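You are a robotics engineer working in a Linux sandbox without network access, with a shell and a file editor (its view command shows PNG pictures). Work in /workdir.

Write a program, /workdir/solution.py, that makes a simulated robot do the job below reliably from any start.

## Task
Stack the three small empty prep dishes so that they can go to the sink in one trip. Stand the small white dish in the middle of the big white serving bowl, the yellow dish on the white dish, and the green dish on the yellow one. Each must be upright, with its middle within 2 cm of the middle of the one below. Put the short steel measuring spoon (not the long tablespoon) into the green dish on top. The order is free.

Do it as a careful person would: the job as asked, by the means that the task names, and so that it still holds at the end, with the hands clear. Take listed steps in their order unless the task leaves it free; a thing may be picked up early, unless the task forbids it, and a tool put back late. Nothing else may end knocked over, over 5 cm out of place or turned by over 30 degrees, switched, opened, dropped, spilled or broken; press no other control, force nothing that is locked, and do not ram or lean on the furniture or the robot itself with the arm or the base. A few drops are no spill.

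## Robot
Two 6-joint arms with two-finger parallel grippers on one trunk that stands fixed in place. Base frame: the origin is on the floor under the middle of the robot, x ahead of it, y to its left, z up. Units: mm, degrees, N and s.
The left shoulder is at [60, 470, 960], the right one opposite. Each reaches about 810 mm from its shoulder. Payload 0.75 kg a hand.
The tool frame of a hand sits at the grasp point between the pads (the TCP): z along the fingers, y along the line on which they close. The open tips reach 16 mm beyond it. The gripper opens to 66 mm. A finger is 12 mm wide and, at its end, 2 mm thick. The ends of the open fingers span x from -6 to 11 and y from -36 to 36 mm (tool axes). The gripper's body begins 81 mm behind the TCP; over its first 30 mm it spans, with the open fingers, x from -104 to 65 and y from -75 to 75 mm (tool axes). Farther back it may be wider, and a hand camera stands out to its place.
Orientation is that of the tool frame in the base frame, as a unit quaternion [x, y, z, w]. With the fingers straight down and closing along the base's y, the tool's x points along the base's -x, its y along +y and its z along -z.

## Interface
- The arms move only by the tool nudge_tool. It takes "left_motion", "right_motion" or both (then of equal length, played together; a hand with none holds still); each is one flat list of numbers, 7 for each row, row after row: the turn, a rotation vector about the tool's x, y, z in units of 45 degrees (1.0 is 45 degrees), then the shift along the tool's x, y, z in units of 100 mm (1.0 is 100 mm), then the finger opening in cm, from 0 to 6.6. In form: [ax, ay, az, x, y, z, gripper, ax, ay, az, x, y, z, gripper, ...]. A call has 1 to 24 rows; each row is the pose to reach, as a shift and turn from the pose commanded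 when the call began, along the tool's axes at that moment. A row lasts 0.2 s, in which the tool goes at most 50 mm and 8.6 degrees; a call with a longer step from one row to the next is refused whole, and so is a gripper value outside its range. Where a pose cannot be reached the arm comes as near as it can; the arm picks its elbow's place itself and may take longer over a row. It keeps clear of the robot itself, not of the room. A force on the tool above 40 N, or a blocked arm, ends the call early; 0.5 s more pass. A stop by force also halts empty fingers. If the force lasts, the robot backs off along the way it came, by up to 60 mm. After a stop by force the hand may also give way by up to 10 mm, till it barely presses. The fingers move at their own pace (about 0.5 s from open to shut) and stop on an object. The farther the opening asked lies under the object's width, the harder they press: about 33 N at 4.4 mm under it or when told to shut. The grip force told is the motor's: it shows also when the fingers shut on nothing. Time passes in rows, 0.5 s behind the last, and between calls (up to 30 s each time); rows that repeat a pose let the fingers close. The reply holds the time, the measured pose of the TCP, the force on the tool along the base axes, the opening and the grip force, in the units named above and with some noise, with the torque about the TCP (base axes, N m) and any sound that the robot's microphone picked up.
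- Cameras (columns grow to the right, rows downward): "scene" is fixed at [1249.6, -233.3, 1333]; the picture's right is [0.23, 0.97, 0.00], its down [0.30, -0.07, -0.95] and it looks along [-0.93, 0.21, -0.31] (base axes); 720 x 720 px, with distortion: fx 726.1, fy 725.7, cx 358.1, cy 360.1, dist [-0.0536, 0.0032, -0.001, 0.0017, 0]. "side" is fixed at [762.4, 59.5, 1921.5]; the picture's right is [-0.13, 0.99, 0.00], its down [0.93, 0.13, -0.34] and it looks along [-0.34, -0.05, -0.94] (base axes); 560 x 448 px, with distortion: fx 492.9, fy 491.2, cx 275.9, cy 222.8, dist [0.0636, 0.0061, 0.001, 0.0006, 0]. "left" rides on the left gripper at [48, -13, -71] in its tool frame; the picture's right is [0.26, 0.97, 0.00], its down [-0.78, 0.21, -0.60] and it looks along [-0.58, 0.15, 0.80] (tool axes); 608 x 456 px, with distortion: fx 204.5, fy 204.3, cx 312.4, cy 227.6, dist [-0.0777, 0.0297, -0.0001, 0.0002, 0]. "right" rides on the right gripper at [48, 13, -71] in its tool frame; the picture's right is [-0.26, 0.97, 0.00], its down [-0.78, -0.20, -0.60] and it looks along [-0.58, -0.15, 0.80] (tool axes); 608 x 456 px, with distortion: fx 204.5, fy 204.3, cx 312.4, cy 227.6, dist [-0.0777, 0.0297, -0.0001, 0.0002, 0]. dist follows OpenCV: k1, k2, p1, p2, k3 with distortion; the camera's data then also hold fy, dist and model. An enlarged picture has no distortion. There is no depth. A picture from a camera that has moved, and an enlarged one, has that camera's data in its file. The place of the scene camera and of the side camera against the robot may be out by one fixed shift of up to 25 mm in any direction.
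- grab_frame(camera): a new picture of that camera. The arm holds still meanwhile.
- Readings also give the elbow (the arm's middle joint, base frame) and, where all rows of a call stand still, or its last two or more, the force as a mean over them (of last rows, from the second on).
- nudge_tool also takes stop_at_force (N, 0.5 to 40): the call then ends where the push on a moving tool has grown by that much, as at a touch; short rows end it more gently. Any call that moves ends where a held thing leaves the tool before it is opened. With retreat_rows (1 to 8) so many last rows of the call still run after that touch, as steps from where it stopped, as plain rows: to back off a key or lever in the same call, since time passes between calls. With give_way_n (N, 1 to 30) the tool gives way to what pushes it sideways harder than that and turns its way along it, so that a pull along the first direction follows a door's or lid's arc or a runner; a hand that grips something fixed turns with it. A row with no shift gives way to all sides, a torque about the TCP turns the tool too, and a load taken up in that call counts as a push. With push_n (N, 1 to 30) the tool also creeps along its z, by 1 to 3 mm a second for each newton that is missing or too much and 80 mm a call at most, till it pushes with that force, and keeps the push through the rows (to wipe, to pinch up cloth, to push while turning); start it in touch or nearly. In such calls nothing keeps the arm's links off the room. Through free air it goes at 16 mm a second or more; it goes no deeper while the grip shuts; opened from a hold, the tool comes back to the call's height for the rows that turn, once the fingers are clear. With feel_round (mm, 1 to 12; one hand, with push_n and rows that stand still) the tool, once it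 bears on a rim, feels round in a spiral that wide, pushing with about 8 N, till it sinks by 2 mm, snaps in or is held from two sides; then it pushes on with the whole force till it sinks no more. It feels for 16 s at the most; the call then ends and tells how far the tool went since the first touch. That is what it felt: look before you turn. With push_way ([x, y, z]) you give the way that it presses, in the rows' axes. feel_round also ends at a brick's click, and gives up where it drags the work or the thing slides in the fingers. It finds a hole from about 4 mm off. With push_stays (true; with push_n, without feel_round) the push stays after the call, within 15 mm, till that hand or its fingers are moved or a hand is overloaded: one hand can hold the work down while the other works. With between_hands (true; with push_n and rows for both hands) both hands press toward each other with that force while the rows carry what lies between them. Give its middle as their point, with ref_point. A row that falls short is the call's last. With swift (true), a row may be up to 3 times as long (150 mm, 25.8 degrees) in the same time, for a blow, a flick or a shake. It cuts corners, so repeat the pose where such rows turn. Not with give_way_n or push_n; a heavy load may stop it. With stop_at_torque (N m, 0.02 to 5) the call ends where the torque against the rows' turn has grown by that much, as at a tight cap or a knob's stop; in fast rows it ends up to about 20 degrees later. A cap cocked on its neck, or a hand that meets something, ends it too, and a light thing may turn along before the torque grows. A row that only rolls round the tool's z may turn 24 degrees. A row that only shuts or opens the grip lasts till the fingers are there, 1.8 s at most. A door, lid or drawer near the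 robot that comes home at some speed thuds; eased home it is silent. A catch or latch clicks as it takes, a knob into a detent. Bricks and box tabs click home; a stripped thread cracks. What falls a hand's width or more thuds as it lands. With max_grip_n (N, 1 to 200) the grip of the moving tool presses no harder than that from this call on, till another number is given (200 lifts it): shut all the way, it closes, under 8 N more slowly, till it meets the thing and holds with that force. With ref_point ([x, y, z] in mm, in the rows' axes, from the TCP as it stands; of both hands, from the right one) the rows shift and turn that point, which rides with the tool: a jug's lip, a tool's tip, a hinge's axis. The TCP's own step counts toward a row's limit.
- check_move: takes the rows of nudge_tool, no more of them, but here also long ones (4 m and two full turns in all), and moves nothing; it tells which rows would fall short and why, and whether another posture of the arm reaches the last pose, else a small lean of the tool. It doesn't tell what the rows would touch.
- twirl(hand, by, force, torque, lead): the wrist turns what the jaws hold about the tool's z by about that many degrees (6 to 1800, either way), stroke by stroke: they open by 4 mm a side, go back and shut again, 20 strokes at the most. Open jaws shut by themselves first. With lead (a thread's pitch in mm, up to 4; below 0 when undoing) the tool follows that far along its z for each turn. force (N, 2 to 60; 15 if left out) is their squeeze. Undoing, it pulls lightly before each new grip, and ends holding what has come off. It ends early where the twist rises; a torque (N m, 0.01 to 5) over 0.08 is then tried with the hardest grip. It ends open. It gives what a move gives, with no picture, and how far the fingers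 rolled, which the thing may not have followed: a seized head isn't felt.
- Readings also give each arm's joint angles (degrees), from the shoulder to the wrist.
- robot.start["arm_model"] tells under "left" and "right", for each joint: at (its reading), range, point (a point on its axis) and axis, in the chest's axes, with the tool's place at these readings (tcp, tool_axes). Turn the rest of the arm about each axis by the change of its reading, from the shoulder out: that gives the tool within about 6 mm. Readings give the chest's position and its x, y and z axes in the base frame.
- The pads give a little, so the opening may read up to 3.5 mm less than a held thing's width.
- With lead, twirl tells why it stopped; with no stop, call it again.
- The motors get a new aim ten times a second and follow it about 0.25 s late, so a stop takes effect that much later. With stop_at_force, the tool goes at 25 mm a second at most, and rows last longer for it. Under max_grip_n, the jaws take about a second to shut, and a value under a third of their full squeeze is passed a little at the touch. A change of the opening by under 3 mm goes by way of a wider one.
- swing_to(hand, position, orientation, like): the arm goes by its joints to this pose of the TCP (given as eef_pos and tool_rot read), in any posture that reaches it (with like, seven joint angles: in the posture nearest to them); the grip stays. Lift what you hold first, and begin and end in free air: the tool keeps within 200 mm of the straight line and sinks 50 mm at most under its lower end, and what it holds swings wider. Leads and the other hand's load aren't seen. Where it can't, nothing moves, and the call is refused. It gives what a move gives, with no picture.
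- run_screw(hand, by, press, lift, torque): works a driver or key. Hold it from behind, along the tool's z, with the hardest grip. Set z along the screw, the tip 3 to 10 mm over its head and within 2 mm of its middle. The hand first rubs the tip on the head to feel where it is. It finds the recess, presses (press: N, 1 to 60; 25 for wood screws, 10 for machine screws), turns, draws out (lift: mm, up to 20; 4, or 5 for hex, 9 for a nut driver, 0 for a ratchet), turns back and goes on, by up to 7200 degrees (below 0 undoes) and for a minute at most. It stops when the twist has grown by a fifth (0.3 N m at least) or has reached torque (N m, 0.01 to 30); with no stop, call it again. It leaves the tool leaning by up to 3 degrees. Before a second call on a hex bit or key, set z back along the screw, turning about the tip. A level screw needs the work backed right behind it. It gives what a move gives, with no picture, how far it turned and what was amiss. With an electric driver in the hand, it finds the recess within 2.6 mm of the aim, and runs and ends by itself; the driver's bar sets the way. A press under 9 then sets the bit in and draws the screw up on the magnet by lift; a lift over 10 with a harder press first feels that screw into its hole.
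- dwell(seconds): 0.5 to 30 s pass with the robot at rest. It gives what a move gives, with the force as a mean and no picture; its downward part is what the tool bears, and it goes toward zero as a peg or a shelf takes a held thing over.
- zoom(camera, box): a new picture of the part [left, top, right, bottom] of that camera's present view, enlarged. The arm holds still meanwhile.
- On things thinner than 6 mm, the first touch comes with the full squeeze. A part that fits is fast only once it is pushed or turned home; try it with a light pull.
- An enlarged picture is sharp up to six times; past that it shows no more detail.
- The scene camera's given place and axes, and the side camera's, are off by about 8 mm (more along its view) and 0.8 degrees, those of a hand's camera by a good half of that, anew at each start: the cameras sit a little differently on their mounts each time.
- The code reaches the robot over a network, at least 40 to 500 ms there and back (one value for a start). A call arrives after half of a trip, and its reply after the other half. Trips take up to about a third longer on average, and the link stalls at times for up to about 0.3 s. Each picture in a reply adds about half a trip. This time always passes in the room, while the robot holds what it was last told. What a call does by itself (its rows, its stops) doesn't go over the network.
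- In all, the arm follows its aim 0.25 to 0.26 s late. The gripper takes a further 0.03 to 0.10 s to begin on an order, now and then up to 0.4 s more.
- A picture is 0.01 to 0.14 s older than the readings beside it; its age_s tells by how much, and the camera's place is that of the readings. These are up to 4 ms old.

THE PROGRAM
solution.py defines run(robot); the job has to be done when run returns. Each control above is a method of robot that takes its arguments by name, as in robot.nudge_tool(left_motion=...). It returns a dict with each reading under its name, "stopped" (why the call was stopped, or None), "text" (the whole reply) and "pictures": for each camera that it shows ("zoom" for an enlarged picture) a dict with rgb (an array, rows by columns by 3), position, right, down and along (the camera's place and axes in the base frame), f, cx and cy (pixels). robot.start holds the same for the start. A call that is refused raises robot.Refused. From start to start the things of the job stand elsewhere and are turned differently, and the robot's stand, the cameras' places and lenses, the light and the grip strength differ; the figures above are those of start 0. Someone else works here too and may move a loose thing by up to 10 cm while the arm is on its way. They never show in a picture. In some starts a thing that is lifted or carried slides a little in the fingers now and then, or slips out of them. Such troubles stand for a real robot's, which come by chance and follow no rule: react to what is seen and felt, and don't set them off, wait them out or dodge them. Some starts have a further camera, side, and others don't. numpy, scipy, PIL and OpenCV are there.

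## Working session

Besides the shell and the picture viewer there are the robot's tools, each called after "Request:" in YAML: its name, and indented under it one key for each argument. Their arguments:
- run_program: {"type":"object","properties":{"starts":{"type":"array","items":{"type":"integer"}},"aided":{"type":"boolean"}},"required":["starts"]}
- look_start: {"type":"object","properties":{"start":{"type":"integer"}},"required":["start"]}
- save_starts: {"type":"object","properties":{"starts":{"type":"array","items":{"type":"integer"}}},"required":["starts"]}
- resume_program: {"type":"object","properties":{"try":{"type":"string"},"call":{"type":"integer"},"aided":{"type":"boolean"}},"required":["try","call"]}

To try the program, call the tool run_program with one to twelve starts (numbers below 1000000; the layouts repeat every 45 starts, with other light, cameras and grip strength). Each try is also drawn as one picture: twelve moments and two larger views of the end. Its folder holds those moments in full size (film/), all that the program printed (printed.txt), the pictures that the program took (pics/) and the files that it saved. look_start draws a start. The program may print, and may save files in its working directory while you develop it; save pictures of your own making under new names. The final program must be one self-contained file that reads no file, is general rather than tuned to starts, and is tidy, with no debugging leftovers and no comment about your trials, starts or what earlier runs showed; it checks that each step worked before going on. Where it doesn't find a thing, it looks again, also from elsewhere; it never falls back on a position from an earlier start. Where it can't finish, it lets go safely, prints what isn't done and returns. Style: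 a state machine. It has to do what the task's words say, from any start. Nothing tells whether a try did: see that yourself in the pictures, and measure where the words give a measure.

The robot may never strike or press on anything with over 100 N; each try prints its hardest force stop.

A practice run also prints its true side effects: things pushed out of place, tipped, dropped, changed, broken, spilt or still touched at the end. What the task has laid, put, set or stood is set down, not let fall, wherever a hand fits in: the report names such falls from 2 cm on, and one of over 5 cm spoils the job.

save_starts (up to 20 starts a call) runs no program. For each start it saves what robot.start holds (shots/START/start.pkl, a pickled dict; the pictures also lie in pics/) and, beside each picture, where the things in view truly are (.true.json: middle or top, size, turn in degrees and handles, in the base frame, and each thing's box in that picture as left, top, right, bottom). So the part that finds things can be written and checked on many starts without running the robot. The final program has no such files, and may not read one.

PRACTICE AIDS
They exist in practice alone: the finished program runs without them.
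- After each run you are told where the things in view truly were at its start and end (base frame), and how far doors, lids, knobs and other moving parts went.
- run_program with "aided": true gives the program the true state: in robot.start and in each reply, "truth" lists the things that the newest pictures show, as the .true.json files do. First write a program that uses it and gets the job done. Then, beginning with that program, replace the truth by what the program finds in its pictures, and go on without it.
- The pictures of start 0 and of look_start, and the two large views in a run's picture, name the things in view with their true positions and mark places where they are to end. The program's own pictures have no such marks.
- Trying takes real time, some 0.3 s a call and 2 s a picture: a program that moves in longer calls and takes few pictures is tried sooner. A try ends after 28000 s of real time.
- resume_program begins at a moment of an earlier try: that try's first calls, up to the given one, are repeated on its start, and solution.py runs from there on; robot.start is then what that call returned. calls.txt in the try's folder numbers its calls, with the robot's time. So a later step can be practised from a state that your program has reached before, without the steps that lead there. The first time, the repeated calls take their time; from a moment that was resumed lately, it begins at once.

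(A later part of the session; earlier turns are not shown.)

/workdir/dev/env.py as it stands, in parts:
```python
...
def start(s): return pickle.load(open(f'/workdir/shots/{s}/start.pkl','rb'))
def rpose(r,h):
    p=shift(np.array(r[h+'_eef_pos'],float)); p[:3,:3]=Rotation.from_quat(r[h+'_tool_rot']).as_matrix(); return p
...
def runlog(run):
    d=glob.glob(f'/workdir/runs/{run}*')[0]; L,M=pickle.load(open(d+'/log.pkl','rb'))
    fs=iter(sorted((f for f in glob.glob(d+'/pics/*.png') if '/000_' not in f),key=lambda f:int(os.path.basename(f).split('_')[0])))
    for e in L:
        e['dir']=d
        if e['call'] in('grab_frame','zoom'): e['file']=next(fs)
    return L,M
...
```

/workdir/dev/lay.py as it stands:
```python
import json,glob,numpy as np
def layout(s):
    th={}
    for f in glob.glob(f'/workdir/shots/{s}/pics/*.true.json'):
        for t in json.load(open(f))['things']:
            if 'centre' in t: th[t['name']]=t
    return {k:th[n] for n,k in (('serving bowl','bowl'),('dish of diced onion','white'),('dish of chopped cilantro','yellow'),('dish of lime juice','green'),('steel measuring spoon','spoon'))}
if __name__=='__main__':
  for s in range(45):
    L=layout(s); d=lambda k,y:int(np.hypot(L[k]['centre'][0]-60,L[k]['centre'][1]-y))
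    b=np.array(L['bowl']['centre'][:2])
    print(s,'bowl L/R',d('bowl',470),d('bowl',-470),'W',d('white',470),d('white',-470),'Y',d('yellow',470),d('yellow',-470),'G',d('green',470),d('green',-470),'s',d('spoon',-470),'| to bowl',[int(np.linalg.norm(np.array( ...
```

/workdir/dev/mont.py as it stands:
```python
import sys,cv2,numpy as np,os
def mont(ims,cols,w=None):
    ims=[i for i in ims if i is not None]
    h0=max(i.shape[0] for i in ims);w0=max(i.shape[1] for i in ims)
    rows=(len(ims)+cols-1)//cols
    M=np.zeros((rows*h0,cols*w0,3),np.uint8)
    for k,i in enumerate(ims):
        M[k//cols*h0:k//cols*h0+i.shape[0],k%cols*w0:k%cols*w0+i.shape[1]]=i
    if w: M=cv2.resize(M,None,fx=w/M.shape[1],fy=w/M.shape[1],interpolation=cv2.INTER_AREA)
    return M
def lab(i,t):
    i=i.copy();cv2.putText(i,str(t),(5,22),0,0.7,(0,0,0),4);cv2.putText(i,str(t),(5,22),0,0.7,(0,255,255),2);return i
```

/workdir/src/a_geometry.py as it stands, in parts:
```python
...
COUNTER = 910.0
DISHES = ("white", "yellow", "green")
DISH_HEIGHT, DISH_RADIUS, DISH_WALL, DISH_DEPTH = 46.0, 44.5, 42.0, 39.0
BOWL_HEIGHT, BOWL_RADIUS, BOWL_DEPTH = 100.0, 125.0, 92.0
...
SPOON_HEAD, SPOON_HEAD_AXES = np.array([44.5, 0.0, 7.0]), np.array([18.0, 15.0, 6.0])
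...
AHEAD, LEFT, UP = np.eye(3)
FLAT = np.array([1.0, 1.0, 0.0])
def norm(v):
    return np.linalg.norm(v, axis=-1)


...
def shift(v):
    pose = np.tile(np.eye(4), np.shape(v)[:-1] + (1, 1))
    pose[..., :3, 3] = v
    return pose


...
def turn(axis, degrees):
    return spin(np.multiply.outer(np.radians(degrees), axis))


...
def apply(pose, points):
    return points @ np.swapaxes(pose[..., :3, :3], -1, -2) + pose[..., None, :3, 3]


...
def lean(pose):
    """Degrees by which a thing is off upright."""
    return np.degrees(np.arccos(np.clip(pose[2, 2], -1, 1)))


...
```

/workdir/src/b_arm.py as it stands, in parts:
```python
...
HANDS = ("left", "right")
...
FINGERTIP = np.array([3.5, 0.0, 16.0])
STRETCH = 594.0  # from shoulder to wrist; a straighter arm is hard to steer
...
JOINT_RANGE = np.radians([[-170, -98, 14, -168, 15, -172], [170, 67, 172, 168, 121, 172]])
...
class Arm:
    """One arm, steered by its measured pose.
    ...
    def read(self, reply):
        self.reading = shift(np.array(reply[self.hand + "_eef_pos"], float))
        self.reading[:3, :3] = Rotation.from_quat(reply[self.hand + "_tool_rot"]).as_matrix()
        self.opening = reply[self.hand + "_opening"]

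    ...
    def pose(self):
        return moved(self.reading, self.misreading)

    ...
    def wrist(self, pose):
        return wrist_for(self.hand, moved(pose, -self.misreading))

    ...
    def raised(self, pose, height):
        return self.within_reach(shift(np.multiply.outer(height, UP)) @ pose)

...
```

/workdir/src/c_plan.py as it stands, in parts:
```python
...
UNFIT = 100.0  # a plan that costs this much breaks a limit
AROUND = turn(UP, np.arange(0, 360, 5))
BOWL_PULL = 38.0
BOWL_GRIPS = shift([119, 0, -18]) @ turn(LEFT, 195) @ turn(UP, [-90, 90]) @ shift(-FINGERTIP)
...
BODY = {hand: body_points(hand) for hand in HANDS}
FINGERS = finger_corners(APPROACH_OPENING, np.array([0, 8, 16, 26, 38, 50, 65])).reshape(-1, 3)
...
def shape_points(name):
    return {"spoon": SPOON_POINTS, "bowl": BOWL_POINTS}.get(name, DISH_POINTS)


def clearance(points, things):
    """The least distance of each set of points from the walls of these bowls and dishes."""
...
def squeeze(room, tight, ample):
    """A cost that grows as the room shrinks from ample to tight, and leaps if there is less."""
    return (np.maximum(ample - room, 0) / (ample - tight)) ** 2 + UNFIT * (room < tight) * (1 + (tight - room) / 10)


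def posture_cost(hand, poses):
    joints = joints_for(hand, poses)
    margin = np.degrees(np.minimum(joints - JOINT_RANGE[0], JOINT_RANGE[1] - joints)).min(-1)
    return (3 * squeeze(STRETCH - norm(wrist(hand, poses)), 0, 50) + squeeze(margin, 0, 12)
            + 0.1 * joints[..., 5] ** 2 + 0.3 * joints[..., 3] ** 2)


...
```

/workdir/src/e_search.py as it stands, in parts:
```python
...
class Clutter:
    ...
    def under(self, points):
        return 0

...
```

```bash
cd /workdir && python - <<'E'
c=open('src/c_plan.py').read()
i=c.index('def posture_cost'); 
c=c[:i]+'''def posture_cost(arm, poses):
    joints = arm.joints(poses)
    margin = np.degrees(np.minimum(joints - JOINT_RANGE[0], JOINT_RANGE[1] - joints)).min(-1)
    return (3 * squeeze(STRETCH - norm(arm.wrist(poses)), 0, 50) + squeeze(margin, 0, 12)
            + 0.1 * joints[..., 5] ** 2 + 0.3 * joints[..., 3] ** 2)


def grips(name):
    """Tool poses in the frame of a thing that hold it, each with a cost.

    A dish is pinched by its wall. The spoon is pinched where its handle is wide and low, for there it does not
    roll over; the fingertips touch the counter and the camera looks at its head.
    """
    options = []
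    if name == "spoon":
        for tilt in range(-30, 41, 10):
            for roll in (-16, -8, 0, 8, 16):
                tool = turn(AHEAD, roll) @ turn(LEFT, tilt) @ turn(AHEAD, 180)
                tip = np.array([SPOON_PINCH, 0, 5 * abs(tool[2, 0])]) + 4 * tool[:3, 2] * FLAT
                options.append((shift(tip) @ tool @ shift(-FINGERTIP), (tilt / 20) ** 2 + (roll / 8) ** 2))
    else:
        for side in (-1, 1):
            for tilt in range(10, 56, 3):
                for depth in (18, 15, 12):
                    tip = np.array([depth * np.tan(np.radians(tilt)) / 2, side * DISH_WALL, -depth])
                    cost = ((tilt - 10) / 30) ** 2 + (max(tilt - 45, 0) / 6) ** 2 + ((18 - depth) / 5) ** 2
                    options.append((shift(tip) @ turn(LEFT, 180 - tilt) @ shift(-FINGERTIP), cost))
    return sorted(options, key=lambda option: option[1])


def berths(name, support, support_name):
    """The poses, with their costs, in which a thing may be let go on its support."""
    if name == "spoon":
        options = []
        for pitch in (38, 48, 58):
            for roll in range(-180, 180, 20):
                lying = shift([8, 0, 20 - DISH_DEPTH]) @ turn(LEFT, pitch) @ turn(AHEAD, roll)
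                options.append((lying @ shift(-SPOON_HEAD), ((pitch - 38) / 14) ** 2 + min(abs(roll) / 35, 2) ** 2))
    else:
        height = DISH_HEIGHT - (BOWL_DEPTH if support_name == "bowl" else 0)
        options = [(shift((height + gap) * UP), gap / 2) for gap in (0, 4, 8)]
    poses = np.concatenate([support @ AROUND @ pose for pose, _ in options])
    return poses, np.repeat([cost for _, cost in options], len(AROUND))


def stances(name, pose):
    """The poses that a thing cannot be told from, with their costs."""
    if name == "spoon":
        return pose @ shift(SPOON_PINCH * AHEAD) @ turn(UP, [-8, 0, 8]) @ shift(-SPOON_PINCH * AHEAD), np.array([2.0, 0.0, 2.0])
    return pose @ AROUND, np.zeros(len(AROUND))


class Planner:
    """Chooses tool poses that the arm reaches well and whose way down from above is free."""

    def __init__(self, arms, things, clutter):
        self.arms, self.things, self.clutter = arms, things, clutter

    def crowding(self, arm, name, tools, grip):
        ways = arm.raised(tools[:, None], np.array([0.0, 12, 25, 40, 60, 85, 120]))
        others = {other: pose for other, pose in self.things.items() if other != name}
        body, fingers = apply(ways, BODY[arm.hand]), apply(ways, FINGERS)
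        load = apply(ways[:, 1:] @ np.linalg.inv(grip), shape_points(name))
        room = np.minimum(clearance(body, others), body[..., 2].min(-1) - COUNTER - 5).min(1)
        cost = 4 * squeeze(room, 3, 22) + 2 * squeeze(clearance(fingers, others).min(1), 2, 14)
        return cost + squeeze(clearance(load, others).min(1), 0, 6) + 4 * self.clutter.under(body[:, 0])

    def cheapest(self, arm, name, grip, poses, costs, limit=UNFIT):
        """The best tool pose that holds the thing by this grip in one of these poses, and its cost."""
        tools = poses @ grip
        near = (norm(arm.wrist(tools)) < STRETCH + (0 if limit <= UNFIT else np.inf)) & (tools[:, 2, 2] < 0)
        if not near.any():
            return None, np.inf
        tools = tools[near]
        costs = costs[near] + posture_cost(arm, tools)
        order, best = np.argsort(costs), (None, np.inf)
        for batch in np.split(order, range(12, len(order), 12)):
            if not costs[batch[0]] < min(best[1], limit):
                break
            total = costs[batch] + self.crowding(arm, name, tools[batch], grip)
            if total.min() < min(best[1], limit):
                best = tools[batch[total.argmin()]], total.min()
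        return best

    def transfer(self, name, start, goals):
        """The cheapest way to take a thing from start to one of the goals: cost, hand, grip, pick pose."""
        best = (UNFIT, None, None, None)
        for arm in self.arms.values():
            for grip, cost in grips(name):
                pick, more = self.cheapest(arm, name, grip, *stances(name, start), best[0] - cost)
                if cost + more < best[0]:
                    cost += more + self.cheapest(arm, name, grip, *goals, best[0] - cost - more)[1]
                    if cost < best[0]:
                        best = (cost, arm.hand, grip, pick)
        return best


'''
c=c.replace("BOWL_PULL = 38.0","SPOON_PINCH = -42.0  # where along the handle\nBOWL_PULL = 38.0")
open('src/c_plan.py','w').write(c)
E
cat > dev/tplan.py <<'E'
exec(open('/workdir/dev/env.py').read())
class R: start=start(0)
arms={h:Arm(R,h) for h in HANDS}
names=sys.argv[1].split(',')
for s in range(45):
    T=poses(s); out=[]; t0=time.time()
    class C: under=staticmethod(lambda p:0)
    pl=Planner(arms,T,C); sup='bowl'
    for name in DISHES+('spoon',):
        if name in names:
            goals=berths(name,T[sup],sup); cost,hand,grip,pick=pl.transfer(name,T[name],goals)
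            if hand:
                tool,_=pl.cheapest(arms[hand],name,grip,*goals); P=tool@np.linalg.inv(grip)
                out.append('%s %s c%.1f tilt%.0f'%(name[0],hand[0],cost,180-lean(grip))+(' put lean%.0f pitch%.0f ylean%.0f'%(180-lean(tool),-np.degrees(np.arcsin(P[2,0])),np.degrees(np.arcsin(tool[2,1]))) if name=='spoon' else ''))
            else: out.append(name[0]+' NONE')
        if name!='spoon': T[name]=T[sup]@shift(UP*(46 if sup!='bowl' else -46)); sup=name
    print('%2d %-52s %.1fs'%(s,' '.join(out),time.time()-t0),end=' | ' if s%3<2 else '\n')
E
python dev/tplan.py spoon
```

```text
 0 s r c0.8 tilt10 put lean58 pitch48 ylean0            0.0s |  1 s r c0.8 tilt10 put lean58 pitch48 ylean0            0.0s |  2 s r c1.8 tilt10 put lean61 pitch38 ylean-30          0.0s
 3 s r c1.1 tilt10 put lean58 pitch48 ylean0            0.0s |  4 s r c1.3 tilt10 put lean61 pitch48 ylean13           0.0s |  5 s r c0.4 tilt0 put lean38 pitch38 ylean0             0.0s
 6 s r c2.6 tilt13 put lean55 pitch38 ylean-22          0.0s |  7 s r c4.1 tilt13 put lean72 pitch48 ylean-30          0.0s |  8 s r c0.3 tilt10 put lean48 pitch38 ylean0            0.0s
 9 s r c2.2 tilt10 put lean61 pitch38 ylean-30          0.0s | 10 s r c1.6 tilt10 put lean61 pitch48 ylean13           0.0s | 11 s r c3.9 tilt0 put lean67 pitch38 ylean43            0.0s
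12 s r c3.1 tilt10 put lean68 pitch48 ylean-25          0.0s | 13 s r c2.1 tilt10 put lean58 pitch48 ylean0            0.0s | 14 s r c2.3 tilt10 put lean61 pitch48 ylean-13          0.0s
15 s r c1.8 tilt10 put lean61 pitch48 ylean-13          0.1s | 16 s r c2.2 tilt10 put lean61 pitch38 ylean-30          0.1s | 17 s r c0.9 tilt10 put lean58 pitch48 ylean0            0.0s
18 s r c6.8 tilt13 put lean67 pitch38 ylean47           0.1s | 19 s r c2.8 tilt10 put lean61 pitch38 ylean-30          0.1s | 20 s r c1.4 tilt10 put lean58 pitch48 ylean0            0.0s
21 s r c2.1 tilt10 put lean61 pitch48 ylean13           0.1s | 22 s r c5.1 tilt10 put lean74 pitch38 ylean43           0.1s | 23 s r c5.6 tilt10 put lean76 pitch38 ylean51           0.1s
24 s r c0.8 tilt10 put lean58 pitch48 ylean0            0.0s | 25 s r c0.7 tilt10 put lean48 pitch38 ylean0            0.0s | 26 s r c5.9 tilt21 put lean72 pitch48 ylean18           0.1s
27 s r c0.3 tilt10 put lean48 pitch38 ylean0            0.0s | 28 s r c2.6 tilt10 put lean61 pitch38 ylean30           0.0s | 29 s r c2.9 tilt10 put lean61 pitch38 ylean30           0.1s
30 s r c2.7 tilt10 put lean61 pitch38 ylean30           0.1s | 31 s r c2.8 tilt10 put lean61 pitch38 ylean-30          0.1s | 32 s r c0.0 tilt0 put lean38 pitch38 ylean0             0.0s
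33 s r c1.2 tilt10 put lean52 pitch38 ylean16           0.0s | 34 s r c1.0 tilt10 put lean52 pitch38 ylean16           0.0s | 35 s r c3.1 tilt10 put lean68 pitch48 ylean25           0.1s
36 s r c0.4 tilt10 put lean48 pitch38 ylean0            0.0s | 37 s r c1.6 tilt13 put lean55 pitch38 ylean22           0.0s | 38 s r c1.1 tilt10 put lean58 pitch48 ylean0            0.0s
39 s r c3.6 tilt13 put lean58 pitch48 ylean5            0.1s | 40 s r c2.7 tilt10 put lean68 pitch48 ylean-25          0.0s | 41 s r c0.8 tilt10 put lean48 pitch38 ylean0            0.0s
42 s r c0.8 tilt10 put lean48 pitch38 ylean0            0.0s | 43 s r c1.0 tilt10 put lean58 pitch48 ylean0            0.0s | 44 s r c1.1 tilt10 put lean58 pitch48 ylean0            0.0s
```

```bash
cd /workdir && python - <<'E'
exec(open('/workdir/dev/env.py').read())
L,M=runlog('009')
for e in L[130:137]+L[143:148]:
    r=e['r']; t=e['T']['spoon']
    tip=apply(rpose(r,'right'),FINGERTIP[None])[0] if 'right_eef_pos' in r else None
    print(e['n'],e['call'],r.get('right_opening'),r.get('right_finger_force'),r.get('right_contact_force'),tip,t['centre'],t['yaw'],t['tilt'])
print(L[132]['r']['text'])
E
ls runs/009_start1/pics | sed -n 1,12p; cat runs/009_start1/printed.txt | head
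```

```text
131 grab_frame None None None None [324.0, -299.0, 919.0] 180.0 0
132 nudge_tool 29.6 0.0 [0.8, 2.0, 6.7] [ 316.4 -299.3  916. ] [324.0, -299.0, 919.0] 180.0 0
133 nudge_tool 0.2 33.1 [-1.7, -0.1, 4.9] [ 316.  -299.7  914.6] [322.0, -303.0, 929.0] 172.0 89
134 nudge_tool 20.2 0.0 [-2.0, -0.7, 2.0] [ 315.8 -299.7  913.5] [322.0, -308.0, 920.0] 175.0 51
135 nudge_tool 20.2 0.1 [0.3, 1.2, -8.6] [ 316.4 -299.8  941.4] [322.0, -308.0, 920.0] 175.0 51
136 nudge_tool 20.2 0.1 [-10.8, -5.4, -9.5] [ 317.8 -300.6 1072.6] [322.0, -308.0, 920.0] 175.0 51
137 nudge_tool 65.6 0.1 [10.0, 6.0, 7.2] [ 286.6 -323.8 1070.4] [322.0, -308.0, 920.0] 175.0 51
144 nudge_tool 29.6 0.1 [2.7, 0.5, 6.2] [ 312.8 -306.8  917.2] [322.0, -308.0, 920.0] 175.0 51
145 nudge_tool 1.8 33.3 [-1.2, -1.9, 3.6] [ 312.6 -306.4  916.7] [320.0, -310.0, 924.0] 165.0 91
146 nudge_tool 19.8 0.0 [-1.2, 1.2, 4.0] [ 312.5 -306.6  916.6] [318.0, -316.0, 920.0] 168.0 56
147 nudge_tool 19.8 0.1 [0.3, -0.2, -10.2] [ 313.7 -306.1  946.7] [318.0, -314.0, 920.0] 168.0 51
148 nudge_tool 19.8 0.1 [-9.8, -6.8, -9.8] [ 314.6 -306.7 1070.9] [318.0, -314.0, 920.0] 168.0 51
time_s: 258.6
left_eef_pos: [285.4, 294.4, 1257.7]
left_tool_rot: [0.129, 0.982, -0.025, 0.135]
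left_contact_force: [1.2, -1.8, 0.7]
left_mean force: [1.39, -1.23, 1.27]
left_moment: [0.03, 0.01, -0.01]
left_opening: 65.6
left_finger_force: 0.1
left_joint angles: [42.4, -11.5, 0.0, 63.7, -7.1, 113.4, 23.7]
left_elbow: [59.0, 471.2, 1266.1]
right_eef_pos: [319.5, -299.8, 930.6]
right_tool_rot: [0.002, 1.0, 0.003, 0.001]
right_contact_force: [-1.7, -0.1, 4.9]
right_mean force: [-1.31, 0.73, 4.84]
right_moment: [0.13, -0.02, -0.06]
right_opening: 0.2
right_finger_force: 33.1
right_joint angles: [33.1, -3.6, 0.0, 119.9, 0.3, 63.5, 33.2]
right_elbow: [94.0, -448.0, 1262.9]
right joints allow a turn about the tool's z of: [140.0, -200.0]
chest position: [0.1, -0.0, 960.0]
chest axes: [[1.0, 0.0, 0.0], [0.0, 1.0, 0.0], [0.0, 0.0, 1.0]]
000_left.json
000_left.png
000_right.json
000_right.png
000_scene.json
000_scene.png
000_side.json
000_side.png
004_left.json
004_left.png
005_right.json
005_right.png
CARRY: stopped in row 8 (left hand): the held thing left the tool; the commanded pose is now the measured one
RECOVER: stopped in row 1 (left hand): the held thing left the tool; the commanded pose is now the measured one
No way is free to bring the spoon to its place.
Not in place: spoon
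```

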